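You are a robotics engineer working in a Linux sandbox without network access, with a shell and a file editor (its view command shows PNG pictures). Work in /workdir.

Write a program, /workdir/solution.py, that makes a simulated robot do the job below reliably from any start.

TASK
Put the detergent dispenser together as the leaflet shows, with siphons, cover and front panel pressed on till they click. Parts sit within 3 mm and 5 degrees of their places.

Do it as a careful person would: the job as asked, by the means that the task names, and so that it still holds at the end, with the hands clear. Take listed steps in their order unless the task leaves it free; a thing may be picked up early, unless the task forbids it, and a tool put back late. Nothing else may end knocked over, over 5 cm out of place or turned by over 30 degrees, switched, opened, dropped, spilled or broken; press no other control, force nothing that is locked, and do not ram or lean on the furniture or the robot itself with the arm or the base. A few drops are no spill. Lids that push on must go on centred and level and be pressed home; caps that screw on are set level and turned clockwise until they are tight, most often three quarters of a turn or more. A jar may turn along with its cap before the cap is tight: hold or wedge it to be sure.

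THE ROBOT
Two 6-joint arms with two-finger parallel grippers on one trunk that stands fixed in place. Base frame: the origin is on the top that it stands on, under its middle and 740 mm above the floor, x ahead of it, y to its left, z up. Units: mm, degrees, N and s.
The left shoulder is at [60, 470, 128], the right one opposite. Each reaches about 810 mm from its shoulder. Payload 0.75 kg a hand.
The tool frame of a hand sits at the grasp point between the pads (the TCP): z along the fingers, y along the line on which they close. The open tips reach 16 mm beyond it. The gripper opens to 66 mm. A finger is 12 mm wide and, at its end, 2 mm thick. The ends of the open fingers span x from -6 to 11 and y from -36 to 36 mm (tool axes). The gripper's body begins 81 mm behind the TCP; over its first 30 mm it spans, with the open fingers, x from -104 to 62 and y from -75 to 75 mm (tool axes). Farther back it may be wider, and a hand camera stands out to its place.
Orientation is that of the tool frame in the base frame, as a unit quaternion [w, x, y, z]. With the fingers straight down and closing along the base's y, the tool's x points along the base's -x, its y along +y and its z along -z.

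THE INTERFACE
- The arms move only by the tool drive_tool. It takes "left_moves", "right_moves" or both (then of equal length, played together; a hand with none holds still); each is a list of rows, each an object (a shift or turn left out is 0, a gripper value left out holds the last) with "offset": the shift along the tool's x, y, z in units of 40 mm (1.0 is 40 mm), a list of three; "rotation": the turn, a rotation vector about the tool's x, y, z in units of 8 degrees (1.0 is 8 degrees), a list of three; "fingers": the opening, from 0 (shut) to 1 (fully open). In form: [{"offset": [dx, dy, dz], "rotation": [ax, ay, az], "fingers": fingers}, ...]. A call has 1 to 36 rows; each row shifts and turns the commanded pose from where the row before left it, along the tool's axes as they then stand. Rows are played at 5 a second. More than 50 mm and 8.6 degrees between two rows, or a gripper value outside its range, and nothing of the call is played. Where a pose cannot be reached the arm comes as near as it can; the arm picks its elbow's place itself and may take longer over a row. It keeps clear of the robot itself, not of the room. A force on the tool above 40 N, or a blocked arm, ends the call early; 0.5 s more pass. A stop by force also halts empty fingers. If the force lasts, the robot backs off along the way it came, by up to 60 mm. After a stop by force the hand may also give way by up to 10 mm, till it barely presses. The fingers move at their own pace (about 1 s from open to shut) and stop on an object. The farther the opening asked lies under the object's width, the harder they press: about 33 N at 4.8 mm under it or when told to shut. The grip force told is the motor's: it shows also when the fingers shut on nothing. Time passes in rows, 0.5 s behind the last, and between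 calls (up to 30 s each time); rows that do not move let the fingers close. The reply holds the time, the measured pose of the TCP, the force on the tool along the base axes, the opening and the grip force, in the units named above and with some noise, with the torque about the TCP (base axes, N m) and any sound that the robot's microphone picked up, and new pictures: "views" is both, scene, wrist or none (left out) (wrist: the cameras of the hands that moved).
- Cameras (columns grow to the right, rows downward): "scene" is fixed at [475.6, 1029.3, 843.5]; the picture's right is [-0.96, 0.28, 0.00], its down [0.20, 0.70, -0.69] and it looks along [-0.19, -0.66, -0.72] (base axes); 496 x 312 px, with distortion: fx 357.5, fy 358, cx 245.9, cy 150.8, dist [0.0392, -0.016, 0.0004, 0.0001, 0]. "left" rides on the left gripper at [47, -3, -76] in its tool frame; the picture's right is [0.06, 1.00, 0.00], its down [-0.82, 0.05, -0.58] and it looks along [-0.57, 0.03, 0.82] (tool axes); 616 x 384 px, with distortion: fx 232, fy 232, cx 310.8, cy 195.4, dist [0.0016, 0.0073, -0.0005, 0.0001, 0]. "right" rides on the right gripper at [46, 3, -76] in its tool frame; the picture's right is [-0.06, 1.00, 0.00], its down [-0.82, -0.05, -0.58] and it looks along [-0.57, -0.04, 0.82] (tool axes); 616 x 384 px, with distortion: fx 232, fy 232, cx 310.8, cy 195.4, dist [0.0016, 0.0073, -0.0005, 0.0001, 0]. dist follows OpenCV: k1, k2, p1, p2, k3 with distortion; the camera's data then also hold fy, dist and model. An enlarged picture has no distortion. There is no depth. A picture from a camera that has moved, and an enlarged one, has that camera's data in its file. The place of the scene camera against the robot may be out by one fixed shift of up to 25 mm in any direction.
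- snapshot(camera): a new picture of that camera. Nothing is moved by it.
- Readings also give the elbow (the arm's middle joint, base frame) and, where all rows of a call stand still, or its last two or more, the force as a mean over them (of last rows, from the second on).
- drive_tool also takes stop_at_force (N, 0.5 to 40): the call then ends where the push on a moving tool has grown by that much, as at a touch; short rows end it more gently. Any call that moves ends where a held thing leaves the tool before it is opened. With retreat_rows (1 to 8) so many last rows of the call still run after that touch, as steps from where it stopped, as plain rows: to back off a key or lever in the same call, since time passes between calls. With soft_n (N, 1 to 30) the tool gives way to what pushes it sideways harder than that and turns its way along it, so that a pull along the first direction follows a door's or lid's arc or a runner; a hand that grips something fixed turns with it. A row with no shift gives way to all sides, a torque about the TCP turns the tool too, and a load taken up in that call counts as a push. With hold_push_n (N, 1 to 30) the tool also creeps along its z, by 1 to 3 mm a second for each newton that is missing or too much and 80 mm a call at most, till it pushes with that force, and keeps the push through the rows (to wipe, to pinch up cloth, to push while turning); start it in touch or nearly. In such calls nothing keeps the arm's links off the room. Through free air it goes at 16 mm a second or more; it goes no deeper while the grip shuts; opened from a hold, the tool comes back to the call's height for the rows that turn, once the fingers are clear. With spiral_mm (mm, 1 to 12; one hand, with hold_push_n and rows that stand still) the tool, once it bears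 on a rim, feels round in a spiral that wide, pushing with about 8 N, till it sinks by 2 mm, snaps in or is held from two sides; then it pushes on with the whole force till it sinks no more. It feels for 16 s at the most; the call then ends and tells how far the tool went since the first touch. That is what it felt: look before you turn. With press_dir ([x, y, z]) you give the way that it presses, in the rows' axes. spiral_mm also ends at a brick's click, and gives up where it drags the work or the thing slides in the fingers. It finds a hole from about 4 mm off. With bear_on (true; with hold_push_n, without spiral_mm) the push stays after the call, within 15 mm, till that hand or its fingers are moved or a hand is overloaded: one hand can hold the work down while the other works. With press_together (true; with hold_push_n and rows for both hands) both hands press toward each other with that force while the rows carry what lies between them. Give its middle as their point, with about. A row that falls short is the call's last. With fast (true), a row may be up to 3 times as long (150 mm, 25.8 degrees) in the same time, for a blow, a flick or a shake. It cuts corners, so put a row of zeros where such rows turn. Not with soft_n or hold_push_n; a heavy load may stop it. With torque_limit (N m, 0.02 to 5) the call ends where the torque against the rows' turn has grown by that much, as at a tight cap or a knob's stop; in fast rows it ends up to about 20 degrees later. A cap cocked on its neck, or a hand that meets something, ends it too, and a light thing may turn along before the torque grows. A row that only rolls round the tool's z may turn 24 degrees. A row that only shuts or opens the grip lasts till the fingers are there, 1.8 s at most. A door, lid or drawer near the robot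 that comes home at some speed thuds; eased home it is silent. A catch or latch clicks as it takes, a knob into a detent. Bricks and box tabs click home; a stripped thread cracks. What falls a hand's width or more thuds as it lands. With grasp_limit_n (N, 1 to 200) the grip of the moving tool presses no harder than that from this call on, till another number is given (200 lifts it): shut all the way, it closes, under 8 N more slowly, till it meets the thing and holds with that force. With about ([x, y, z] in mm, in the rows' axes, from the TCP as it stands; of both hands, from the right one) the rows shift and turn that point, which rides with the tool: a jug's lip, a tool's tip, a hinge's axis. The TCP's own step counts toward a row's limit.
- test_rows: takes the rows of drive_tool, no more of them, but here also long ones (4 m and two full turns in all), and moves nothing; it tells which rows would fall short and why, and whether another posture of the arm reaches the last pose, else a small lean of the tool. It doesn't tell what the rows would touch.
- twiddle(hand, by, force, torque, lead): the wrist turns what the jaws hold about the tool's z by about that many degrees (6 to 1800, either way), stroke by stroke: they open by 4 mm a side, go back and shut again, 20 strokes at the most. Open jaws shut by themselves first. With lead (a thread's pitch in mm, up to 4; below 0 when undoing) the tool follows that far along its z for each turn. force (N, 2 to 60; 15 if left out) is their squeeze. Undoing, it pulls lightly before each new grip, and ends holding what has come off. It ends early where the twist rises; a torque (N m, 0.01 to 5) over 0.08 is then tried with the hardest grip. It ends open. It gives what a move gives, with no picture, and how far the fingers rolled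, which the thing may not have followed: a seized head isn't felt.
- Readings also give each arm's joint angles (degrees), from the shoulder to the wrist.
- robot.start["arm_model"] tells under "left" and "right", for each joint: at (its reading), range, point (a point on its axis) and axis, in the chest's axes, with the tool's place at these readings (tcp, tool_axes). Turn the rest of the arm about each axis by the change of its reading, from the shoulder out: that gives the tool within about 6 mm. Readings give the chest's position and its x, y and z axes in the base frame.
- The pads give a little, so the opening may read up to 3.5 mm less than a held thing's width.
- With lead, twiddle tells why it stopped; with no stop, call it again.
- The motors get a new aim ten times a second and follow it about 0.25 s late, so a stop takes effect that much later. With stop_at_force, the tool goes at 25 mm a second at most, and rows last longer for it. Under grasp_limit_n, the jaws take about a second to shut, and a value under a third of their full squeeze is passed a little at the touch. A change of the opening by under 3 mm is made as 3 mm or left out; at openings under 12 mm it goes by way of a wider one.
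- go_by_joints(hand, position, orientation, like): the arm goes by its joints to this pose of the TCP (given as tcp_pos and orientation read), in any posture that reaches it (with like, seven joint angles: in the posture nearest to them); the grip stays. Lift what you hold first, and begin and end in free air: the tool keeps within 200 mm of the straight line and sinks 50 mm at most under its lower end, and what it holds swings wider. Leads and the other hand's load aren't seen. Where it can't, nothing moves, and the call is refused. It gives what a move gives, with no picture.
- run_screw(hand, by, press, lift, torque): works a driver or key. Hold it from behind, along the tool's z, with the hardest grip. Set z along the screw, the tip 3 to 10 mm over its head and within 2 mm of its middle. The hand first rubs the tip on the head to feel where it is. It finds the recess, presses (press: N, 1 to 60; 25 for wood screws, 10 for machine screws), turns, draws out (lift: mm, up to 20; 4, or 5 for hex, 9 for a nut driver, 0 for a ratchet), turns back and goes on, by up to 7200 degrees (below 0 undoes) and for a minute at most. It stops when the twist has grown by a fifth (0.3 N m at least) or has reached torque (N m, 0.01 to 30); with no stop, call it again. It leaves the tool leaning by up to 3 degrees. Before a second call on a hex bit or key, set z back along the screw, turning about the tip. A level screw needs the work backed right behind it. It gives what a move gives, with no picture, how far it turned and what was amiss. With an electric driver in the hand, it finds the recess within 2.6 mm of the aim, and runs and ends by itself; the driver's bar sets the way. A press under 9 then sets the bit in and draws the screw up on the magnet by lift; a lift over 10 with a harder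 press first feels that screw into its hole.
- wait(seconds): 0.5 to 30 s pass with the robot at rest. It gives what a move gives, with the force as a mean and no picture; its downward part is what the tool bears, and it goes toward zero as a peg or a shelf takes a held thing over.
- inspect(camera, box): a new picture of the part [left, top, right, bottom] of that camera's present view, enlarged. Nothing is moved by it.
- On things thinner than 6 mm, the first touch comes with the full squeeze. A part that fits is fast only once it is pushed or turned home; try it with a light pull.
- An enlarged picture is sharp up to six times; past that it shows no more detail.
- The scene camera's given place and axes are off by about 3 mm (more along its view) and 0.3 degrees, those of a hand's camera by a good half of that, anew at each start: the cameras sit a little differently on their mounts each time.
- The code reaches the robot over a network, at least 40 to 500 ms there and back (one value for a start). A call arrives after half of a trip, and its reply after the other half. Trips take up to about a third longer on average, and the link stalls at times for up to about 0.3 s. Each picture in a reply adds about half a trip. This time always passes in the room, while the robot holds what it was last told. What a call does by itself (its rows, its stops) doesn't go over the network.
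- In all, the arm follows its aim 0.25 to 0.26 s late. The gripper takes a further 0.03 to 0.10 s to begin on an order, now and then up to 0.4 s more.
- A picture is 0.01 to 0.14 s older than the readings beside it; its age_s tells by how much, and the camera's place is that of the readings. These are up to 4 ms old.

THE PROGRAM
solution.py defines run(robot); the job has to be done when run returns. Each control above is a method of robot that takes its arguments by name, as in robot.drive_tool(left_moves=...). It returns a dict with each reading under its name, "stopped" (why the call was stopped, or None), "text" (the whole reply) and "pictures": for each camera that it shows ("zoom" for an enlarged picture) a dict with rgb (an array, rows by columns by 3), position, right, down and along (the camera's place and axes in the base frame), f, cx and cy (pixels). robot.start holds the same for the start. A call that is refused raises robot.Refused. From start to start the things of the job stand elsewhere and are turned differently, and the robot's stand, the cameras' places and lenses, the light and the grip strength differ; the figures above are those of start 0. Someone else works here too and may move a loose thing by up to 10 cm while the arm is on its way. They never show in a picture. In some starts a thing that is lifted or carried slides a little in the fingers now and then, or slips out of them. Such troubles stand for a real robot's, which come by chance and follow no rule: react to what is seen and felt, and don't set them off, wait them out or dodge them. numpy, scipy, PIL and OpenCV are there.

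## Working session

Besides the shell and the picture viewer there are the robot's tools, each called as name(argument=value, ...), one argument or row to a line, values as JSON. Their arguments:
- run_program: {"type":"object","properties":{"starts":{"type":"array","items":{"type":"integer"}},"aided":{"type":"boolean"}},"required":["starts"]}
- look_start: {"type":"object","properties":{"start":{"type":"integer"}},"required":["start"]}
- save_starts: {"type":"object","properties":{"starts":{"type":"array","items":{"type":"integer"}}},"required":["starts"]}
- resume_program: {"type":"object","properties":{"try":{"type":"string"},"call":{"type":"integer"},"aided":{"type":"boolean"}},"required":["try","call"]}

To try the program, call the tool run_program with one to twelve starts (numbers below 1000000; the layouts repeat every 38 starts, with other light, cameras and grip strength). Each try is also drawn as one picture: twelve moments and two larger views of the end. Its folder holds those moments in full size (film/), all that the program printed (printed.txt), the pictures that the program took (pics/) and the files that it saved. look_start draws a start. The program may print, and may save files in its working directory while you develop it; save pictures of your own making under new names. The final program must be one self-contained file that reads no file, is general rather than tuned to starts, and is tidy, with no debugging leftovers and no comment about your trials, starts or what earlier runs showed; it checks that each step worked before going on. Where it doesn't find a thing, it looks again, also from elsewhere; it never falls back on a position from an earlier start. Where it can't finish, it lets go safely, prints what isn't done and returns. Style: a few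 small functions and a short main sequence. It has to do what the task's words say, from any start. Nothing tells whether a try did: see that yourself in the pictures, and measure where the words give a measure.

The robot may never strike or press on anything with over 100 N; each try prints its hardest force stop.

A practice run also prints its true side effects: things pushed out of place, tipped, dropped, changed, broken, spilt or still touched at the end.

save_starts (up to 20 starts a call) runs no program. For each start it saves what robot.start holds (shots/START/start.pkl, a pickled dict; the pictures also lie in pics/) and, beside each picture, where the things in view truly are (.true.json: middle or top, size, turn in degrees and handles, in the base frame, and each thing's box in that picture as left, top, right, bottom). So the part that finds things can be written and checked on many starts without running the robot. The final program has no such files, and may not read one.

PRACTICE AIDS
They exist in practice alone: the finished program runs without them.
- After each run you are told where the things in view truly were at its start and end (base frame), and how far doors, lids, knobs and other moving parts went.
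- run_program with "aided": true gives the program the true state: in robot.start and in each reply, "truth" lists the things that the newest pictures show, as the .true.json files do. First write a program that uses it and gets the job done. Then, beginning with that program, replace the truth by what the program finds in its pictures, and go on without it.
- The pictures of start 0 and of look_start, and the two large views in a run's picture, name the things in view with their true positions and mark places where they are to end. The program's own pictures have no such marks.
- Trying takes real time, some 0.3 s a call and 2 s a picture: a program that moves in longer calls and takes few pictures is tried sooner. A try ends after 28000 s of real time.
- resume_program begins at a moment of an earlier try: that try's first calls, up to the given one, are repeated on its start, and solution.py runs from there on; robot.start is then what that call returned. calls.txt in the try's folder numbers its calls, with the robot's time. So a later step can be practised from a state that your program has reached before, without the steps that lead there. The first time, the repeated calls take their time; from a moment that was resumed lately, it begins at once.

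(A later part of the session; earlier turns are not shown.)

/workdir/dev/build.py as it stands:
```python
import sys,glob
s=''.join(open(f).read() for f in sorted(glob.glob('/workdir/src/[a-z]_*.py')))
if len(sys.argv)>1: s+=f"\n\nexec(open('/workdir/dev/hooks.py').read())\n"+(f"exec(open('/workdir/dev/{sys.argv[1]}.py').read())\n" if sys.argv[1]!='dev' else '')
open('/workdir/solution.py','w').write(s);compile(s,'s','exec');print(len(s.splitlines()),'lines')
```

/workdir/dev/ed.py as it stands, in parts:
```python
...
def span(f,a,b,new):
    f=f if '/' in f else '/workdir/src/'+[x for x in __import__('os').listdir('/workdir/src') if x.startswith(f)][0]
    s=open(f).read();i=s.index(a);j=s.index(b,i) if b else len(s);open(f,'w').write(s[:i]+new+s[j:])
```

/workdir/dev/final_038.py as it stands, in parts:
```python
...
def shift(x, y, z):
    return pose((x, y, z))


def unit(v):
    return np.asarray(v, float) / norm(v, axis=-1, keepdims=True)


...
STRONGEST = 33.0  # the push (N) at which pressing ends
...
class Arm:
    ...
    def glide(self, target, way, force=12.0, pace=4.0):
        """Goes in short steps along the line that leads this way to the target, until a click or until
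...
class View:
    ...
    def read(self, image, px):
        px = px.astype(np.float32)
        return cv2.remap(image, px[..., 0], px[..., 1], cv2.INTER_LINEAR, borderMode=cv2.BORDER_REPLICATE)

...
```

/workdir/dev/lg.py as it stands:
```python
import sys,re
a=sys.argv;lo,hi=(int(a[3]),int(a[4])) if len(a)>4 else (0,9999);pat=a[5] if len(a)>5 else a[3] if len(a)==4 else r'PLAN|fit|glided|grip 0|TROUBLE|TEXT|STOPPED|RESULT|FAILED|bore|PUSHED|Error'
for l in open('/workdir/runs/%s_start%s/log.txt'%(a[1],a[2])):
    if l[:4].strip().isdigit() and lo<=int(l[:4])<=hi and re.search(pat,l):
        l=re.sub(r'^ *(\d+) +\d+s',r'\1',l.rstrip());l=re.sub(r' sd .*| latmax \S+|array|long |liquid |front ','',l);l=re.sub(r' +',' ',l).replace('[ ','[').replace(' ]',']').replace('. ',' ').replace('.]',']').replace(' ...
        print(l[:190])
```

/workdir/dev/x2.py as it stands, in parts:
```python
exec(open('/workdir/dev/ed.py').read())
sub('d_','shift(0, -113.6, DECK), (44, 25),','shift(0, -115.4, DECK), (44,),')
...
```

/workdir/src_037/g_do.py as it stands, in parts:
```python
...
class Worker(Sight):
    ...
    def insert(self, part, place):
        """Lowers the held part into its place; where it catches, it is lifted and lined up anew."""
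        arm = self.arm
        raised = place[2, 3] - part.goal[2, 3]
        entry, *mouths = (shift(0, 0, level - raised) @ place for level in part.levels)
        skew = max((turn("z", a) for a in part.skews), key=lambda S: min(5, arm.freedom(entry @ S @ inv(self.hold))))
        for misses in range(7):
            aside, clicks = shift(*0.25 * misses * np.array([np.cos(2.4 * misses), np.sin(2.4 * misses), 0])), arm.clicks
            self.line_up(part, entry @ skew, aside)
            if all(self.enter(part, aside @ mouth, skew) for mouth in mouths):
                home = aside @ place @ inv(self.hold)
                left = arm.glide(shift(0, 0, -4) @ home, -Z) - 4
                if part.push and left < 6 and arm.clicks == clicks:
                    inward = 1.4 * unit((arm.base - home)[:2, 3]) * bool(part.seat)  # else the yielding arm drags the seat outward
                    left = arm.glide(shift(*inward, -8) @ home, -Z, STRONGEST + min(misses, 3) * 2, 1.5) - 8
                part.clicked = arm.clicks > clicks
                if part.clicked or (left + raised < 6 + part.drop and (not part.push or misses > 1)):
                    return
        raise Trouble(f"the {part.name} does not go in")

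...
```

View /workdir/dev/m.png

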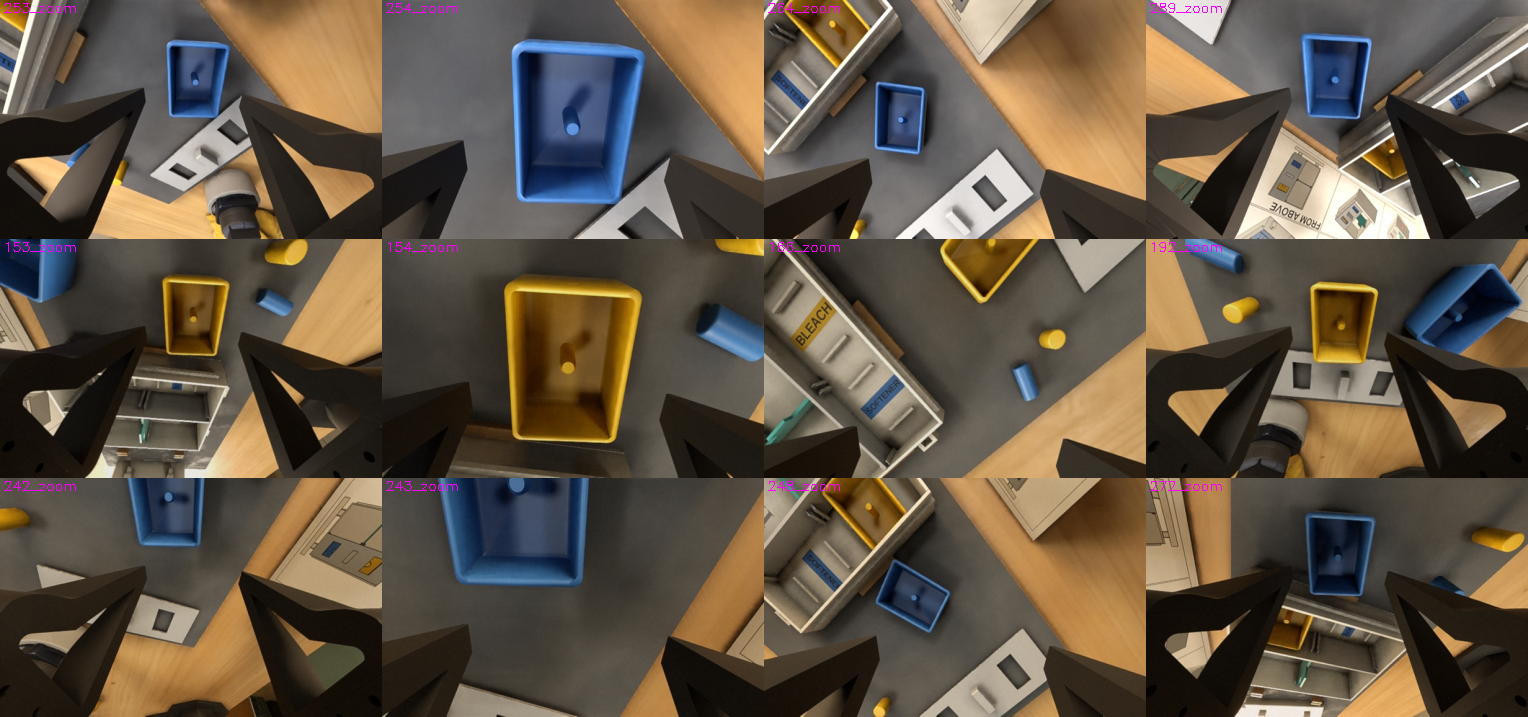

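```bash
cd /workdir; cat > /tmp/e.py <<'E'
exec(open('/workdir/dev/ed.py').read())
span('g_','                left = arm.glide(shift(0, 0, -4) @ home, -Z) - 4','                part.clicked = arm.clicks > clicks','''                inward = unit((arm.base - home)[:2, 3])  # a loaded arm yields outward and drags along whatever has play
                left = arm.glide(shift(*inward * (not part.snug), -4) @ home, -Z) - 4
                if part.push and left < 6 and arm.clicks == clicks:
                    left = arm.glide(shift(*1.4 * inward * bool(part.seat), -8) @ home, -Z, STRONGEST + min(misses, 3) * 2, 1.5) - 8
''')
E
python3 /tmp/e.py; sed -n '/def insert/,/does not go in/p' src/g_do.py; python3 dev/build.py dev; python3 dev/mock.py 0 4 | grep -v "put together"
```

```text
    def insert(self, part, place):
        """Lowers the held part into its place; where it catches, it is lifted and lined up anew."""
        arm = self.arm
        raised = place[2, 3] - part.goal[2, 3]
        entry, *mouths = (shift(0, 0, level - raised) @ place for level in part.levels)
        skew = max((turn("z", a) for a in part.skews), key=lambda S: min(5, arm.freedom(entry @ S @ inv(self.hold))))
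        for misses in range(7):
            aside, clicks = shift(*0.25 * misses * np.array([np.cos(2.4 * misses), np.sin(2.4 * misses), 0])), arm.clicks
            self.line_up(part, entry @ skew, aside)
            if all(self.enter(part, aside @ mouth, skew) for mouth in mouths):
                home = aside @ place @ inv(self.hold)
                inward = unit((arm.base - home)[:2, 3])  # a loaded arm yields outward and drags along whatever has play
                left = arm.glide(shift(*inward * (not part.snug), -4) @ home, -Z) - 4
                if part.push and left < 6 and arm.clicks == clicks:
                    left = arm.glide(shift(*1.4 * inward * bool(part.seat), -8) @ home, -Z, STRONGEST + min(misses, 3) * 2, 1.5) - 8
                part.clicked = arm.clicks > clicks
                if part.clicked or (left + raised < 6 + part.drop and (not part.push or misses > 1)):
                    return
        raise Trouble(f"the {part.name} does not go in")
1308 lines
    ld21* lb0* bi1* si0* bs60* ss9 ss61* cc0* fp26 fp0* 272 calls 9s
    ld21* lb0* bi1* si1* bs60* ss8 ss61* cc0* fp0* 241 calls 6s
```

run_program(
  starts=[1012,1013,1014,1015,1016,1017,1018,1019],
)

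```text
start 1012: the program ran to its end; ended at 1179 s after 567 calls; force stops 0; side effects: none; picture: runs/039_start1012/film.png
truly, at the start (base frame, mm): long divider middle [413.0, 331.0, 19.0], turned 138.0 degrees; liquid baffle middle [467.0, 332.0, 38.0], turned -45.0 degrees; softener insert middle [305.0, 64.0, 31.0], turned 163.0 degrees; bleach insert middle [190.0, 95.0, 31.0], turned -59.0 degrees; softener siphon middle [166.0, 183.0, 19.0], turned 49.0 degrees; bleach siphon middle [119.0, 167.0, 19.0], turned 115.0 degrees; insert cover middle [148.0, 14.0, 24.0], turned -135.0 degrees; front panel middle [582.0, 464.0, 25.0], turned 144.0 degrees; detergent dispenser middle [356.0, 224.0, 37.0], turned -135.0 degrees; grey work board middle [343.0, 237.0, 12.0], turned -135.0 degrees
truly, at the end (base frame, mm): long divider middle [356.0, 213.0, 39.0], turned -45.0 degrees; liquid baffle middle [388.0, 246.0, 42.0], turned -135.0 degrees; softener insert middle [298.0, 217.0, 35.0], turned -135.0 degrees; bleach insert middle [362.0, 155.0, 35.0], turned 45.0 degrees; softener siphon middle [298.0, 217.0, 37.0], turned -166.0 degrees; bleach siphon middle [362.0, 155.0, 37.0], turned -164.0 degrees; insert cover middle [329.0, 186.0, 71.0], turned 45.0 degrees; front panel middle [280.0, 300.0, 48.0], turned -135.0 degrees; detergent dispenser middle [357.0, 223.0, 37.0], turned -135.0 degrees; grey work board middle [343.0, 237.0, 12.0], turned -135.0 degrees; dispenser leaflet middle [557.0, 58.0, 133.0], turned -139.0 degrees
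The dispenser is put together.

start 1013: the program ran to its end; ended at 1177 s after 594 calls; force stops 0; side effects: none; picture: runs/039_start1013/film.png
truly, at the start (base frame, mm): long divider middle [491.0, 346.0, 22.0], turned -45.0 degrees; liquid baffle middle [465.0, 331.0, 38.0], turned -45.0 degrees; softener insert middle [283.0, 42.0, 31.0], turned -135.0 degrees; bleach insert middle [219.0, 106.0, 31.0], turned -135.0 degrees; softener siphon middle [157.0, 180.0, 19.0], turned 114.0 degrees; bleach siphon middle [131.0, 152.0, 29.0], turned -135.0 degrees; insert cover middle [148.0, 14.0, 24.0], turned -135.0 degrees; front panel middle [609.0, 471.0, 25.0], turned 120.0 degrees; detergent dispenser middle [356.0, 224.0, 37.0], turned -135.0 degrees; grey work board middle [343.0, 237.0, 12.0], turned -135.0 degrees
truly, at the end (base frame, mm): long divider middle [355.0, 213.0, 39.0], turned 135.0 degrees; liquid baffle middle [388.0, 245.0, 42.0], turned -135.0 degrees; softener insert middle [297.0, 218.0, 35.0], turned 45.0 degrees; bleach insert middle [360.0, 155.0, 35.0], turned 45.0 degrees; softener siphon middle [297.0, 218.0, 37.0], turned -169.0 degrees; bleach siphon middle [360.0, 155.0, 37.0], turned 175.0 degrees; insert cover middle [328.0, 186.0, 71.0], turned 45.0 degrees; front panel middle [280.0, 300.0, 48.0], turned -135.0 degrees; detergent dispenser middle [357.0, 223.0, 37.0], turned -135.0 degrees; grey work board middle [343.0, 237.0, 12.0], turned -135.0 degrees; dispenser leaflet middle [496.0, 1.0, 133.0], turned -138.0 degrees
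The dispenser is put together.

start 1014: the program ran to its end; ended at 916 s after 512 calls; force stops 0; side effects: none; picture: runs/039_start1014/film.png
truly, at the start (base frame, mm): long divider middle [516.0, 382.0, 35.0], turned -45.0 degrees; liquid baffle middle [467.0, 332.0, 38.0], turned -45.0 degrees; softener insert middle [279.0, 28.0, 31.0], turned -16.0 degrees; bleach insert middle [232.0, 136.0, 31.0], turned -120.0 degrees; softener siphon middle [156.0, 179.0, 19.0], turned -86.0 degrees; bleach siphon middle [131.0, 152.0, 29.0], turned -135.0 degrees; insert cover middle [148.0, 14.0, 24.0], turned -135.0 degrees; front panel middle [598.0, 481.0, 25.0], turned -31.0 degrees; detergent dispenser middle [356.0, 224.0, 37.0], turned -135.0 degrees; grey work board middle [343.0, 237.0, 12.0], turned -135.0 degrees
truly, at the end (base frame, mm): long divider middle [355.0, 212.0, 39.0], turned -45.0 degrees; liquid baffle middle [388.0, 245.0, 42.0], turned -135.0 degrees; softener insert middle [297.0, 217.0, 35.0], turned -135.0 degrees; bleach insert middle [360.0, 154.0, 35.0], turned -135.0 degrees; softener siphon middle [297.0, 217.0, 37.0], turned 131.0 degrees; bleach siphon middle [360.0, 154.0, 37.0], turned 158.0 degrees; insert cover middle [329.0, 186.0, 71.0], turned 45.0 degrees; front panel middle [280.0, 300.0, 48.0], turned -135.0 degrees; detergent dispenser middle [357.0, 223.0, 37.0], turned -135.0 degrees; grey work board middle [343.0, 237.0, 12.0], turned -135.0 degrees; dispenser leaflet middle [551.0, 47.0, 133.0], turned -134.0 degrees
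The dispenser is put together.

start 1015: the program ran to its end; ended at 896 s after 481 calls; force stops 0; side effects: none; picture: runs/039_start1015/film.png
truly, at the start (base frame, mm): long divider middle [405.0, 324.0, 29.0], turned 135.0 degrees; liquid baffle middle [467.0, 332.0, 38.0], turned -45.0 degrees; softener insert middle [342.0, 56.0, 31.0], turned 136.0 degrees; bleach insert middle [192.0, 115.0, 31.0], turned -167.0 degrees; softener siphon middle [173.0, 194.0, 29.0], turned -135.0 degrees; bleach siphon middle [131.0, 152.0, 29.0], turned -135.0 degrees; insert cover middle [148.0, 14.0, 24.0], turned -135.0 degrees; front panel middle [598.0, 475.0, 25.0], turned -40.0 degrees; detergent dispenser middle [356.0, 224.0, 37.0], turned -135.0 degrees; grey work board middle [343.0, 237.0, 12.0], turned -135.0 degrees; dispenser leaflet middle [592.0, 79.0, 133.0], turned -134.0 degrees
truly, at the end (base frame, mm): long divider middle [355.0, 213.0, 39.0], turned -45.0 degrees; liquid baffle middle [388.0, 245.0, 42.0], turned -135.0 degrees; softener insert middle [297.0, 217.0, 35.0], turned -135.0 degrees; bleach insert middle [359.0, 154.0, 35.0], turned 45.0 degrees; softener siphon middle [297.0, 217.0, 37.0], turned -59.0 degrees; bleach siphon middle [359.0, 154.0, 37.0], turned 154.0 degrees; insert cover middle [329.0, 186.0, 71.0], turned -135.0 degrees; front panel middle [279.0, 300.0, 48.0], turned -135.0 degrees; detergent dispenser middle [357.0, 223.0, 37.0], turned -135.0 degrees; grey work board middle [343.0, 237.0, 12.0], turned -135.0 degrees; dispenser leaflet middle [592.0, 79.0, 133.0], turned -134.0 degrees
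The dispenser is put together.

start 1016: the program ran to its end; ended at 1347 s after 609 calls; force stops 0; side effects: none; picture: runs/039_start1016/film.png
truly, at the start (base frame, mm): long divider middle [516.0, 382.0, 35.0], turned -45.0 degrees; liquid baffle middle [467.0, 332.0, 38.0], turned -45.0 degrees; softener insert middle [283.0, 42.0, 31.0], turned -135.0 degrees; bleach insert middle [219.0, 106.0, 31.0], turned -135.0 degrees; softener siphon middle [173.0, 194.0, 29.0], turned -135.0 degrees; bleach siphon middle [131.0, 152.0, 29.0], turned -135.0 degrees; insert cover middle [148.0, 14.0, 24.0], turned -135.0 degrees; front panel middle [568.0, 434.0, 47.0], turned 135.0 degrees; detergent dispenser middle [356.0, 224.0, 37.0], turned -135.0 degrees; grey work board middle [343.0, 237.0, 12.0], turned -135.0 degrees
truly, at the end (base frame, mm): long divider middle [355.0, 212.0, 39.0], turned 136.0 degrees; liquid baffle middle [388.0, 245.0, 42.0], turned -134.0 degrees; softener insert middle [297.0, 217.0, 35.0], turned 45.0 degrees; bleach insert middle [361.0, 153.0, 35.0], turned -135.0 degrees; bleach siphon middle [361.0, 153.0, 37.0], turned 151.0 degrees; insert cover middle [329.0, 186.0, 71.0], turned 45.0 degrees; front panel middle [279.0, 299.0, 48.0], turned -135.0 degrees; detergent dispenser middle [356.0, 223.0, 37.0], turned -135.0 degrees; grey work board middle [343.0, 237.0, 12.0], turned -135.0 degrees; dispenser leaflet middle [530.0, 38.0, 133.0], turned -134.0 degrees
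long divider: the long divider has slid in the fingers; looking again
long divider: there is no clear way for the hand; looking again
The dispenser is put together.

start 1017: the program ran to its end; ended at 1055 s after 559 calls; force stops 0; side effects: none; picture: runs/039_start1017/film.png
truly, at the start (base frame, mm): long divider middle [516.0, 382.0, 35.0], turned -45.0 degrees; liquid baffle middle [467.0, 332.0, 38.0], turned -45.0 degrees; softener insert middle [317.0, 67.0, 31.0], turned 146.0 degrees; bleach insert middle [199.0, 119.0, 31.0], turned -126.0 degrees; softener siphon middle [173.0, 194.0, 29.0], turned -135.0 degrees; bleach siphon middle [123.0, 165.0, 19.0], turned 45.0 degrees; insert cover middle [148.0, 14.0, 24.0], turned -135.0 degrees; front panel middle [568.0, 434.0, 47.0], turned 135.0 degrees; detergent dispenser middle [356.0, 224.0, 37.0], turned -135.0 degrees; grey work board middle [343.0, 237.0, 12.0], turned -135.0 degrees
truly, at the end (base frame, mm): long divider middle [357.0, 213.0, 39.0], turned -45.0 degrees; liquid baffle middle [389.0, 246.0, 42.0], turned -135.0 degrees; softener insert middle [299.0, 217.0, 35.0], turned -135.0 degrees; bleach insert middle [362.0, 154.0, 35.0], turned 45.0 degrees; bleach siphon middle [362.0, 154.0, 37.0], turned -37.0 degrees; insert cover middle [330.0, 187.0, 71.0], turned 45.0 degrees; front panel middle [281.0, 301.0, 48.0], turned -135.0 degrees; detergent dispenser middle [358.0, 224.0, 37.0], turned -135.0 degrees; grey work board middle [343.0, 237.0, 12.0], turned -135.0 degrees; dispenser leaflet middle [510.0, 3.0, 133.0], turned -135.0 degrees
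bleach siphon: the bleach siphon isn't where it was expected; looking again
The dispenser is put together.

start 1018: the program ran to its end; ended at 1347 s after 628 calls; force stops 0; side effects: none; picture: runs/039_start1018/film.png
truly, at the start (base frame, mm): long divider middle [516.0, 382.0, 35.0], turned -45.0 degrees; liquid baffle middle [467.0, 332.0, 38.0], turned -45.0 degrees; softener insert middle [276.0, 32.0, 31.0], turned 15.0 degrees; bleach insert middle [221.0, 122.0, 31.0], turned 145.0 degrees; softener siphon middle [173.0, 194.0, 29.0], turned -135.0 degrees; bleach siphon middle [108.0, 152.0, 19.0], turned -135.0 degrees; insert cover middle [148.0, 14.0, 24.0], turned -135.0 degrees; front panel middle [592.0, 477.0, 25.0], turned 81.0 degrees; detergent dispenser middle [356.0, 224.0, 37.0], turned -135.0 degrees; grey work board middle [343.0, 237.0, 12.0], turned -135.0 degrees
truly, at the end (base frame, mm): long divider middle [355.0, 212.0, 39.0], turned -45.0 degrees; liquid baffle middle [387.0, 245.0, 42.0], turned -135.0 degrees; softener insert middle [297.0, 216.0, 35.0], turned -135.0 degrees; bleach insert middle [360.0, 152.0, 35.0], turned -135.0 degrees; softener siphon middle [297.0, 216.0, 37.0], turned -65.0 degrees; bleach siphon middle [360.0, 152.0, 37.0], turned 112.0 degrees; insert cover middle [328.0, 186.0, 71.0], turned 45.0 degrees; front panel middle [279.0, 299.0, 48.0], turned -135.0 degrees; detergent dispenser middle [356.0, 223.0, 37.0], turned -135.0 degrees; grey work board middle [343.0, 237.0, 12.0], turned -135.0 degrees; dispenser leaflet middle [519.0, 7.0, 133.0], turned -136.0 degrees
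cover: the part slipped out of the fingers; looking again
front panel: the part slipped out of the fingers; looking again
The dispenser is put together.

start 1019: the program ran to its end; ended at 1200 s after 622 calls; force stops 0; side effects: none; picture: runs/039_start1019/film.png
truly, at the start (base frame, mm): long divider middle [516.0, 382.0, 35.0], turned -45.0 degrees; liquid baffle middle [467.0, 332.0, 38.0], turned -45.0 degrees; softener insert middle [310.0, 42.0, 31.0], turned 104.0 degrees; bleach insert middle [231.0, 124.0, 31.0], turned 155.0 degrees; softener siphon middle [154.0, 181.0, 19.0], turned -54.0 degrees; bleach siphon middle [139.0, 141.0, 19.0], turned -17.0 degrees; insert cover middle [148.0, 14.0, 24.0], turned -135.0 degrees; front panel middle [616.0, 469.0, 24.0], turned -71.0 degrees; detergent dispenser middle [356.0, 224.0, 37.0], turned -135.0 degrees; grey work board middle [343.0, 237.0, 12.0], turned -135.0 degrees; dispenser leaflet middle [538.0, 33.0, 133.0], turned -133.0 degrees
truly, at the end (base frame, mm): long divider middle [355.0, 212.0, 39.0], turned -45.0 degrees; liquid baffle middle [388.0, 245.0, 42.0], turned -135.0 degrees; softener insert middle [296.0, 218.0, 35.0], turned -134.0 degrees; bleach insert middle [361.0, 154.0, 35.0], turned -135.0 degrees; softener siphon middle [296.0, 218.0, 37.0], turned 140.0 degrees; bleach siphon middle [361.0, 154.0, 37.0], turned -154.0 degrees; insert cover middle [329.0, 186.0, 71.0], turned 45.0 degrees; front panel middle [280.0, 300.0, 48.0], turned -135.0 degrees; detergent dispenser middle [357.0, 223.0, 37.0], turned -135.0 degrees; grey work board middle [343.0, 237.0, 12.0], turned -135.0 degrees; dispenser leaflet middle [538.0, 33.0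, 133.0], turned -133.0 degrees
The dispenser is put together.
```

```bash
cd /workdir; cp -r src src_039; for s in 1012 1013 1014 1015 1016 1017 1018 1019; do echo "== $s snaps $(grep -c 'heard: snap' runs/039_start$s/log.txt) | $(python3 dev/lg.py 039 $s 0 9999 'RESULT .*insert' | sed -E 's/.*RESULT (....).*True \[([^ ]+ [^ ]+).*/\1 \2/' | tr '\n' ';') | siphons $(python3 dev/lg.py 039 $s 0 9999 'fit .*siphon|RESULT .*siphon' | grep -B1 RESULT | grep fit | sed -E 's/[^[]*\[([^]]*)\].*/\1/' | tr '\n' ';')"; python3 dev/lg.py 039 $s 0 9999 'TROUBLE|STOPPED|PUSHED|Error|thud'; done; python3 dev/lg.py 039 1016 0 175 'PLAN|TROUBLE|RESULT|FOUND long|fit|grip 0|glided' | cut -c1-150 | head -50
```

```text
== 1012 snaps 4 | blea -0.05 -0.08;soft 0.51 -0.5; | siphons 44.4 45 19.7;46.4 -44.1 19.8;
== 1013 snaps 4 | blea -0.64 -0.21;soft -0.15 0.4; | siphons 45.6 44.7 19.9;45.3 -44.9 20;
== 1014 snaps 4 | blea 0.78 0.59;soft -0.43 -0.4; | siphons 46.8 45 20.2;45.9 -45.7 19.5;
== 1015 snaps 4 | blea 0.49 0.28;soft 0.16 -0.38; | siphons 47 44.7 20.2;46.5 -44.5 19.8;
== 1016 snaps 4 | blea 0.24 0.8;soft 0.02 0.03; | siphons 46.5 45.5 19.8;46.1 -44.8 19.8;
47 TROUBLE the divider has slid in the fingers
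151 TROUBLE there is no clear way for the hand
== 1017 snaps 4 | blea -0.18 0.24;soft -0.18 0.18; | siphons 46.1 45.5 19.9;46.1 -45 19.6;
251 TROUBLE the bleach siphon isn't where it was expected
== 1018 snaps 4 | blea 0.59 0.65;soft 0.78 -0.04; | siphons 47.1 46.3 20.3;46.9 -45.6 19.5;
414 STOPPED stopped in row 8 (left hand): the held thing left the tool; the commanded pose is now the measured one
414 TROUBLE the part slipped out of the fingers
532 STOPPED stopped in row 9 (left hand): the held thing left the tool; the commanded pose is now the measured one
532 TROUBLE the part slipped out of the fingers
== 1019 snaps 4 | blea -0.3 1.12;soft 0.18 -0.87; | siphons 45.6 45.3 19.8;46.3 -46.4 19.9;
30 FOUND divider [-226.7 -5.3 12.2] [89.9 -0.3 1.7] mid [-226 -5.4 36.2] truth None
32 PLAN divider grip 21 [-225.7 -28.5 48.1] [-90.1 0.3 178.3] to [8 0 15.4] [90 0 0] True q [-10 23 93 2 62 35] [-41 11 112 0 57 5]
36 fit divider m0.66 n427 [-225.4 -7.2 16.5] [90.1 3.1 0.5] step [1.3 -2 4.3 -3.4 -1.2 0.2] err 
42 glided left 1.2 off [0.3 0.8 1.1 0 0 0.1] w17.4 15.5:4 11.2:2 5.8:4 1.2:4
43 grip 0 -> 1.8
47 fit divider m0.34 n594 [7.3 -9.6 76] [101 7.4 -1.5] step [1.3 -5.8 -0.7 -7.2 -3.8 0.1] err 
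47 fit WIDE taken 0.58 [6.5 -14 50.1] [100.9 8.6 2.6] hold [5 0.1 24.1 -1.7 8.9 0.4]
47 TROUBLE the divider has slid in the fingers
57 glided left 9.2 off [0.5 0.9 9.2 0.4 -0.2 -0.1] w1.8 14.1:3 11.4:2 9.2:8 9.1:6 9.1:12 9.2:2
151 FOUND divider [223.6 29 18] [86 -1 73] mid [246.5 27.3 25] truth None
151 PLAN divider grip 16 [255.2 26.3 45.1] [176.8 -36 178.7] to [8 0 15.4] [-90 0 0] True q [-85 42 68 29 91 49] [-61 20 105 38 70 -124]
151 TROUBLE there is no clear way for the hand
175 FOUND divider [223.5 28.7 17.9] [86.2 -0.9 72.6] mid [246.3 27.1 25] truth None
175 PLAN divider grip 17 [254.8 26.2 45.1] [-3.1 35.6 -178.9] to [8 0 15.4] [-90 0 0] True q [-85 41 69 29 91 -131] [-61 20 106 38 70 56]
```

```bash
cd /workdir; python3 dev/build.py; cp solution.py dev/final_040.py; md5sum solution.py; grep -c -i -E "open\(|exec\(|pickle|imwrite|truth|/workdir" solution.py
```

```text
1305 lines
d9a77a4fd4ef6bf863057ba5803ccb65  solution.py
0
```

run_program(
  starts=[1020,1021,1022,1023,1024,1025,1026,1027,1028,1029,1030,1031],
)

```text
start 1020: the program ran to its end; ended at 1027 s after 589 calls; force stops 0; side effects: none; picture: runs/040_start1020/film.png
truly, at the start (base frame, mm): long divider middle [516.0, 382.0, 35.0], turned -45.0 degrees; liquid baffle middle [467.0, 332.0, 38.0], turned -45.0 degrees; softener insert middle [284.0, 15.0, 31.0], turned 96.0 degrees; bleach insert middle [219.0, 106.0, 31.0], turned -135.0 degrees; softener siphon middle [200.0, 186.0, 19.0], turned -26.0 degrees; bleach siphon middle [132.0, 143.0, 19.0], turned -66.0 degrees; insert cover middle [148.0, 14.0, 24.0], turned -135.0 degrees; front panel middle [568.0, 434.0, 47.0], turned 135.0 degrees; detergent dispenser middle [356.0, 224.0, 37.0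], turned -135.0 degrees; grey work board middle [343.0, 237.0, 12.0], turned -135.0 degrees; dispenser leaflet middle [601.0, 117.0, 133.0], turned -134.0 degrees
truly, at the end (base frame, mm): long divider middle [355.0, 212.0, 39.0], turned -45.0 degrees; liquid baffle middle [387.0, 245.0, 42.0], turned -135.0 degrees; softener insert middle [296.0, 217.0, 35.0], turned -135.0 degrees; bleach insert middle [360.0, 154.0, 35.0], turned -134.0 degrees; bleach siphon middle [360.0, 154.0, 37.0], turned -75.0 degrees; insert cover middle [329.0, 186.0, 71.0], turned 45.0 degrees; front panel middle [279.0, 299.0, 48.0], turned -135.0 degrees; detergent dispenser middle [356.0, 222.0, 37.0], turned -135.0 degrees; grey work board middle [343.0, 237.0, 12.0], turned -135.0 degrees; dispenser leaflet middle [601.0, 117.0, 133.0], turned -134.0 degrees
The dispenser is put together.

start 1021: the program ran to its end; ended at 1332 s after 652 calls; force stops 0; side effects: none; picture: runs/040_start1021/film.png
truly, at the start (base frame, mm): long divider middle [516.0, 382.0, 35.0], turned -45.0 degrees; liquid baffle middle [467.0, 332.0, 38.0], turned -45.0 degrees; softener insert middle [279.0, 60.0, 31.0], turned 60.0 degrees; bleach insert middle [228.0, 133.0, 31.0], turned -37.0 degrees; softener siphon middle [192.0, 190.0, 19.0], turned -94.0 degrees; bleach siphon middle [131.0, 125.0, 19.0], turned -162.0 degrees; insert cover middle [148.0, 14.0, 24.0], turned -135.0 degrees; front panel middle [616.0, 458.0, 25.0], turned 155.0 degrees; detergent dispenser middle [356.0, 224.0, 37.0], turned -135.0 degrees; grey work board middle [343.0, 237.0, 12.0], turned -135.0 degrees
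truly, at the end (base frame, mm): long divider middle [355.0, 212.0, 39.0], turned -45.0 degrees; liquid baffle middle [388.0, 244.0, 42.0], turned -135.0 degrees; softener insert middle [296.0, 216.0, 35.0], turned -135.0 degrees; bleach insert middle [361.0, 152.0, 35.0], turned 45.0 degrees; softener siphon middle [296.0, 216.0, 37.0], turned 147.0 degrees; bleach siphon middle [361.0, 152.0, 37.0], turned -67.0 degrees; insert cover middle [328.0, 186.0, 71.0], turned 45.0 degrees; front panel middle [280.0, 300.0, 48.0], turned -135.0 degrees; detergent dispenser middle [357.0, 222.0, 37.0], turned -135.0 degrees; grey work board middle [343.0, 237.0, 12.0], turned -135.0 degrees; dispenser leaflet middle [550.0, 66.0, 133.0], turned -135.0 degrees
softener siphon: the softener siphon isn't where it was expected; looking again
The dispenser is put together.

start 1022: the program ran to its end; ended at 1136 s after 583 calls; force stops 0; side effects: none; picture: runs/040_start1022/film.png
truly, at the start (base frame, mm): long divider middle [457.0, 392.0, 19.0], turned -8.0 degrees; liquid baffle middle [467.0, 332.0, 38.0], turned -45.0 degrees; softener insert middle [283.0, 42.0, 31.0], turned -135.0 degrees; bleach insert middle [243.0, 121.0, 31.0], turned 144.0 degrees; softener siphon middle [179.0, 213.0, 19.0], turned -91.0 degrees; bleach siphon middle [112.0, 156.0, 19.0], turned -4.0 degrees; insert cover middle [148.0, 14.0, 24.0], turned -135.0 degrees; front panel middle [568.0, 434.0, 47.0], turned 135.0 degrees; detergent dispenser middle [356.0, 224.0, 37.0], turned -135.0 degrees; grey work board middle [343.0, 237.0, 12.0], turned -135.0 degrees
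truly, at the end (base frame, mm): long divider middle [356.0, 214.0, 39.0], turned 135.0 degrees; liquid baffle middle [389.0, 246.0, 42.0], turned -135.0 degrees; softener insert middle [299.0, 218.0, 35.0], turned 45.0 degrees; bleach insert middle [361.0, 156.0, 35.0], turned -135.0 degrees; softener siphon middle [299.0, 218.0, 37.0], turned 146.0 degrees; bleach siphon middle [361.0, 156.0, 37.0], turned -136.0 degrees; insert cover middle [330.0, 187.0, 71.0], turned 45.0 degrees; front panel middle [280.0, 300.0, 48.0], turned -135.0 degrees; detergent dispenser middle [357.0, 223.0, 37.0], turned -135.0 degrees; grey work board middle [343.0, 237.0, 12.0], turned -135.0 degrees; dispenser leaflet middle [549.0, 67.0, 133.0], turned -135.0 degrees
The dispenser is put together.

start 1023: the program ran to its end; ended at 1019 s after 512 calls; force stops 0; side effects: none; picture: runs/040_start1023/film.png
truly, at the start (base frame, mm): long divider middle [516.0, 382.0, 35.0], turned -45.0 degrees; liquid baffle middle [467.0, 332.0, 38.0], turned -45.0 degrees; softener insert middle [283.0, 42.0, 31.0], turned -135.0 degrees; bleach insert middle [220.0, 118.0, 31.0], turned -7.0 degrees; softener siphon middle [157.0, 202.0, 19.0], turned -21.0 degrees; bleach siphon middle [120.0, 148.0, 19.0], turned -147.0 degrees; insert cover middle [148.0, 14.0, 24.0], turned -135.0 degrees; front panel middle [568.0, 434.0, 47.0], turned 135.0 degrees; detergent dispenser middle [356.0, 224.0, 37.0], turned -135.0 degrees; grey work board middle [343.0, 237.0, 12.0], turned -135.0 degrees; dispenser leaflet middle [572.0, 88.0, 133.0], turned -135.0 degrees
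truly, at the end (base frame, mm): long divider middle [356.0, 213.0, 39.0], turned -45.0 degrees; liquid baffle middle [388.0, 245.0, 42.0], turned -135.0 degrees; softener insert middle [297.0, 217.0, 35.0], turned 45.0 degrees; bleach insert middle [362.0, 154.0, 35.0], turned 45.0 degrees; softener siphon middle [297.0, 217.0, 37.0], turned 145.0 degrees; bleach siphon middle [362.0, 154.0, 37.0], turned -67.0 degrees; insert cover middle [329.0, 186.0, 71.0], turned 45.0 degrees; front panel middle [280.0, 300.0, 48.0], turned -135.0 degrees; detergent dispenser middle [357.0, 223.0, 37.0], turned -135.0 degrees; grey work board middle [343.0, 237.0, 12.0], turned -135.0 degrees; dispenser leaflet middle [572.0, 88.0, 133.0], turned -135.0 degrees
The dispenser is put together.

start 1024: the program ran to its end; ended at 952 s after 508 calls; force stops 0; side effects: none; picture: runs/040_start1024/film.png
truly, at the start (base frame, mm): long divider middle [516.0, 382.0, 35.0], turned -45.0 degrees; liquid baffle middle [467.0, 332.0, 38.0], turned -45.0 degrees; softener insert middle [283.0, 42.0, 31.0], turned -135.0 degrees; bleach insert middle [235.0, 100.0, 31.0], turned 63.0 degrees; softener siphon middle [173.0, 194.0, 29.0], turned -135.0 degrees; bleach siphon middle [131.0, 152.0, 29.0], turned -135.0 degrees; insert cover middle [148.0, 14.0, 24.0], turned -135.0 degrees; front panel middle [621.0, 481.0, 22.0], turned 142.0 degrees; detergent dispenser middle [356.0, 224.0, 37.0], turned -135.0 degrees; grey work board middle [343.0, 237.0, 12.0], turned -135.0 degrees
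truly, at the end (base frame, mm): long divider middle [355.0, 212.0, 39.0], turned -45.0 degrees; liquid baffle middle [388.0, 245.0, 42.0], turned -135.0 degrees; softener insert middle [298.0, 217.0, 35.0], turned 45.0 degrees; bleach insert middle [361.0, 153.0, 35.0], turned -135.0 degrees; softener siphon middle [298.0, 217.0, 37.0], turned -61.0 degrees; bleach siphon middle [361.0, 153.0, 37.0], turned 150.0 degrees; insert cover middle [329.0, 186.0, 71.0], turned 45.0 degrees; front panel middle [279.0, 300.0, 48.0], turned -135.0 degrees; detergent dispenser middle [357.0, 223.0, 37.0], turned -135.0 degrees; grey work board middle [343.0, 237.0, 12.0], turned -135.0 degrees; dispenser leaflet middle [483.0, -18.0, 133.0], turned -134.0 degrees
The dispenser is put together.

start 1025: the program ran to its end; ended at 971 s after 531 calls; force stops 0; side effects: none; picture: runs/040_start1025/film.png
truly, at the start (base frame, mm): long divider middle [516.0, 382.0, 35.0], turned -45.0 degrees; liquid baffle middle [467.0, 332.0, 38.0], turned -45.0 degrees; softener insert middle [314.0, 42.0, 31.0], turned -98.0 degrees; bleach insert middle [219.0, 106.0, 31.0], turned -135.0 degrees; softener siphon middle [158.0, 202.0, 19.0], turned -32.0 degrees; bleach siphon middle [131.0, 152.0, 29.0], turned -135.0 degrees; insert cover middle [148.0, 14.0, 24.0], turned -135.0 degrees; front panel middle [613.0, 482.0, 23.0], turned -52.0 degrees; detergent dispenser middle [356.0, 224.0, 37.0], turned -135.0 degrees; grey work board middle [343.0, 237.0, 12.0], turned -135.0 degrees
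truly, at the end (base frame, mm): long divider middle [356.0, 213.0, 39.0], turned -45.0 degrees; liquid baffle middle [388.0, 246.0, 42.0], turned -135.0 degrees; softener insert middle [297.0, 220.0, 35.0], turned 45.0 degrees; bleach insert middle [360.0, 154.0, 35.0], turned 45.0 degrees; softener siphon middle [297.0, 220.0, 37.0], turned 146.0 degrees; bleach siphon middle [360.0, 154.0, 37.0], turned -65.0 degrees; insert cover middle [329.0, 186.0, 71.0], turned 45.0 degrees; front panel middle [280.0, 300.0, 48.0], turned -135.0 degrees; detergent dispenser middle [357.0, 223.0, 37.0], turned -135.0 degrees; grey work board middle [343.0, 237.0, 12.0], turned -135.0 degrees; dispenser leaflet middle [559.0, 48.0, 133.0], turned -134.0 degrees
The dispenser is put together.

start 1026: the program ran to its end; ended at 1017 s after 558 calls; force stops 0; side effects: none; picture: runs/040_start1026/film.png
truly, at the start (base frame, mm): long divider middle [516.0, 382.0, 35.0], turned -45.0 degrees; liquid baffle middle [467.0, 332.0, 38.0], turned -45.0 degrees; softener insert middle [272.0, 46.0, 31.0], turned -153.0 degrees; bleach insert middle [219.0, 106.0, 31.0], turned -135.0 degrees; softener siphon middle [153.0, 197.0, 19.0], turned -58.0 degrees; bleach siphon middle [131.0, 152.0, 29.0], turned -135.0 degrees; insert cover middle [148.0, 14.0, 24.0], turned -135.0 degrees; front panel middle [611.0, 490.0, 24.0], turned -103.0 degrees; detergent dispenser middle [356.0, 224.0, 37.0], turned -135.0 degrees; grey work board middle [343.0, 237.0, 12.0], turned -135.0 degrees
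truly, at the end (base frame, mm): long divider middle [356.0, 212.0, 39.0], turned -45.0 degrees; liquid baffle middle [388.0, 245.0, 42.0], turned -135.0 degrees; softener insert middle [298.0, 217.0, 35.0], turned 45.0 degrees; bleach insert middle [362.0, 153.0, 35.0], turned 45.0 degrees; softener siphon middle [298.0, 217.0, 37.0], turned 131.0 degrees; bleach siphon middle [362.0, 153.0, 37.0], turned -166.0 degrees; insert cover middle [329.0, 186.0, 71.0], turned 45.0 degrees; front panel middle [280.0, 300.0, 48.0], turned -135.0 degrees; detergent dispenser middle [357.0, 223.0, 37.0], turned -135.0 degrees; grey work board middle [343.0, 237.0, 12.0], turned -135.0 degrees; dispenser leaflet middle [524.0, 41.0, 133.0], turned -135.0 degrees
The dispenser is put together.

start 1027: the program ran to its end; ended at 1393 s after 604 calls; force stops 0; side effects: none; picture: runs/040_start1027/film.png
truly, at the start (base frame, mm): long divider middle [466.0, 362.0, 28.0], turned 135.0 degrees; liquid baffle middle [465.0, 331.0, 38.0], turned -45.0 degrees; softener insert middle [283.0, 42.0, 31.0], turned -135.0 degrees; bleach insert middle [197.0, 98.0, 31.0], turned -40.0 degrees; softener siphon middle [185.0, 204.0, 19.0], turned 158.0 degrees; bleach siphon middle [129.0, 132.0, 19.0], turned -147.0 degrees; insert cover middle [148.0, 14.0, 24.0], turned -135.0 degrees; front panel middle [625.0, 469.0, 22.0], turned 136.0 degrees; detergent dispenser middle [356.0, 224.0, 37.0], turned -135.0 degrees; grey work board middle [343.0, 237.0, 12.0], turned -135.0 degrees; dispenser leaflet middle [546.0, 53.0, 133.0], turned -133.0 degrees
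truly, at the end (base frame, mm): long divider middle [355.0, 213.0, 39.0], turned -45.0 degrees; liquid baffle middle [388.0, 246.0, 42.0], turned -135.0 degrees; softener insert middle [297.0, 218.0, 35.0], turned 45.0 degrees; bleach insert middle [362.0, 154.0, 35.0], turned 45.0 degrees; softener siphon middle [297.0, 218.0, 37.0], turned 143.0 degrees; bleach siphon middle [362.0, 154.0, 37.0], turned 104.0 degrees; insert cover middle [329.0, 186.0, 71.0], turned 45.0 degrees; front panel middle [280.0, 300.0, 48.0], turned -135.0 degrees; detergent dispenser middle [357.0, 223.0, 37.0], turned -135.0 degrees; grey work board middle [343.0, 237.0, 12.0], turned -135.0 degrees; dispenser leaflet middle [546.0, 53.0, 133.0], turned -133.0 degrees
The dispenser is put together.

start 1028: the program ran to its end; ended at 1033 s after 515 calls; force stops 0; side effects: none; picture: runs/040_start1028/film.png
truly, at the start (base frame, mm): long divider middle [447.0, 301.0, 19.0], turned 136.0 degrees; liquid baffle middle [467.0, 332.0, 38.0], turned -45.0 degrees; softener insert middle [301.0, 17.0, 31.0], turned -45.0 degrees; softener siphon middle [173.0, 194.0, 29.0], turned -135.0 degrees; insert cover middle [148.0, 14.0, 24.0], turned -135.0 degrees; front panel middle [564.0, 420.0, 25.0], turned 32.0 degrees; detergent dispenser middle [356.0, 224.0, 37.0], turned -135.0 degrees; grey work board middle [343.0, 237.0, 12.0], turned -135.0 degrees; dispenser leaflet middle [560.0, 54.0, 133.0], turned -134.0 degrees
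truly, at the end (base frame, mm): long divider middle [355.0, 212.0, 39.0], turned 135.0 degrees; liquid baffle middle [387.0, 245.0, 42.0], turned -135.0 degrees; softener insert middle [296.0, 219.0, 35.0], turned 45.0 degrees; bleach insert middle [359.0, 155.0, 35.0], turned 45.0 degrees; bleach siphon middle [359.0, 155.0, 37.0], turned -144.0 degrees; insert cover middle [329.0, 186.0, 71.0], turned 45.0 degrees; front panel middle [280.0, 300.0, 48.0], turned -135.0 degrees; detergent dispenser middle [357.0, 223.0, 37.0], turned -135.0 degrees; grey work board middle [343.0, 237.0, 12.0], turned -135.0 degrees; dispenser leaflet middle [560.0, 54.0, 133.0], turned -134.0 degrees
The dispenser is put together.

start 1029: the program ran to its end; ended at 937 s after 537 calls; force stops 0; side effects: none; picture: runs/040_start1029/film.png
truly, at the start (base frame, mm): long divider middle [516.0, 382.0, 35.0], turned -45.0 degrees; liquid baffle middle [467.0, 332.0, 38.0], turned -45.0 degrees; softener insert middle [288.0, 19.0, 31.0], turned -115.0 degrees; bleach insert middle [219.0, 106.0, 31.0], turned -135.0 degrees; softener siphon middle [173.0, 194.0, 29.0], turned -135.0 degrees; bleach siphon middle [131.0, 152.0, 29.0], turned -135.0 degrees; insert cover middle [148.0, 14.0, 24.0], turned -135.0 degrees; front panel middle [583.0, 467.0, 25.0], turned 124.0 degrees; detergent dispenser middle [356.0, 224.0, 37.0], turned -135.0 degrees; grey work board middle [343.0, 237.0, 12.0], turned -135.0 degrees
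truly, at the end (base frame, mm): long divider middle [356.0, 212.0, 39.0], turned -45.0 degrees; liquid baffle middle [389.0, 245.0, 42.0], turned -135.0 degrees; softener insert middle [297.0, 216.0, 35.0], turned -135.0 degrees; bleach insert middle [361.0, 152.0, 35.0], turned -135.0 degrees; softener siphon middle [297.0, 216.0, 37.0], turned 148.0 degrees; bleach siphon middle [361.0, 152.0, 37.0], turned 159.0 degrees; insert cover middle [329.0, 186.0, 71.0], turned 45.0 degrees; front panel middle [280.0, 300.0, 48.0], turned -135.0 degrees; detergent dispenser middle [357.0, 223.0, 37.0], turned -135.0 degrees; grey work board middle [343.0, 237.0, 12.0], turned -135.0 degrees; dispenser leaflet middle [547.0, 44.0, 133.0], turned -133.0 degrees
The dispenser is put together.

start 1030: the program ran to its end; ended at 867 s after 503 calls; force stops 0; side effects: none; picture: runs/040_start1030/film.png
truly, at the start (base frame, mm): long divider middle [516.0, 382.0, 35.0], turned -45.0 degrees; liquid baffle middle [467.0, 332.0, 38.0], turned -45.0 degrees; softener insert middle [316.0, 37.0, 31.0], turned 142.0 degrees; bleach insert middle [218.0, 67.0, 31.0], turned -135.0 degrees; softener siphon middle [174.0, 212.0, 19.0], turned -64.0 degrees; bleach siphon middle [131.0, 152.0, 29.0], turned -135.0 degrees; insert cover middle [148.0, 14.0, 24.0], turned -135.0 degrees; front panel middle [568.0, 434.0, 47.0], turned 135.0 degrees; detergent dispenser middle [356.0, 224.0, 37.0], turned -135.0 degrees; grey work board middle [343.0, 237.0, 12.0], turned -135.0 degrees
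truly, at the end (base frame, mm): long divider middle [355.0, 213.0, 39.0], turned -45.0 degrees; liquid baffle middle [388.0, 246.0, 42.0], turned -134.0 degrees; softener insert middle [298.0, 218.0, 35.0], turned -135.0 degrees; bleach insert middle [361.0, 153.0, 35.0], turned 45.0 degrees; softener siphon middle [298.0, 218.0, 37.0], turned 150.0 degrees; bleach siphon middle [361.0, 153.0, 37.0], turned 149.0 degrees; insert cover middle [328.0, 187.0, 71.0], turned 45.0 degrees; front panel middle [279.0, 301.0, 48.0], turned -135.0 degrees; detergent dispenser middle [356.0, 224.0, 37.0], turned -135.0 degrees; grey work board middle [343.0, 237.0, 12.0], turned -135.0 degrees; dispenser leaflet middle [529.0, 28.0, 133.0], turned -133.0 degrees
The dispenser is put together.

start 1031: the program ran to its end; ended at 1000 s after 567 calls; force stops 0; side effects: none; picture: runs/040_start1031/film.png
truly, at the start (base frame, mm): long divider middle [516.0, 382.0, 35.0], turned -45.0 degrees; liquid baffle middle [467.0, 332.0, 38.0], turned -45.0 degrees; softener insert middle [276.0, 22.0, 31.0], turned 168.0 degrees; bleach insert middle [219.0, 106.0, 31.0], turned -135.0 degrees; softener siphon middle [182.0, 184.0, 19.0], turned -143.0 degrees; bleach siphon middle [131.0, 152.0, 29.0], turned -135.0 degrees; insert cover middle [148.0, 14.0, 24.0], turned -135.0 degrees; front panel middle [568.0, 434.0, 47.0], turned 135.0 degrees; detergent dispenser middle [356.0, 224.0, 37.0], turned -135.0 degrees; grey work board middle [343.0, 237.0, 12.0], turned -135.0 degrees
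truly, at the end (base frame, mm): long divider middle [355.0, 213.0, 39.0], turned -45.0 degrees; liquid baffle middle [388.0, 246.0, 42.0], turned -135.0 degrees; softener insert middle [296.0, 217.0, 35.0], turned -135.0 degrees; bleach insert middle [361.0, 153.0, 35.0], turned -135.0 degrees; softener siphon middle [296.0, 217.0, 37.0], turned 148.0 degrees; bleach siphon middle [361.0, 153.0, 37.0], turned 167.0 degrees; insert cover middle [328.0, 187.0, 71.0], turned 45.0 degrees; front panel middle [279.0, 301.0, 48.0], turned -135.0 degrees; detergent dispenser middle [356.0, 223.0, 37.0], turned -135.0 degrees; grey work board middle [343.0, 237.0, 12.0], turned -135.0 degrees; dispenser leaflet middle [529.0, 32.0, 133.0], turned -132.0 degrees
The dispenser is put together.
```

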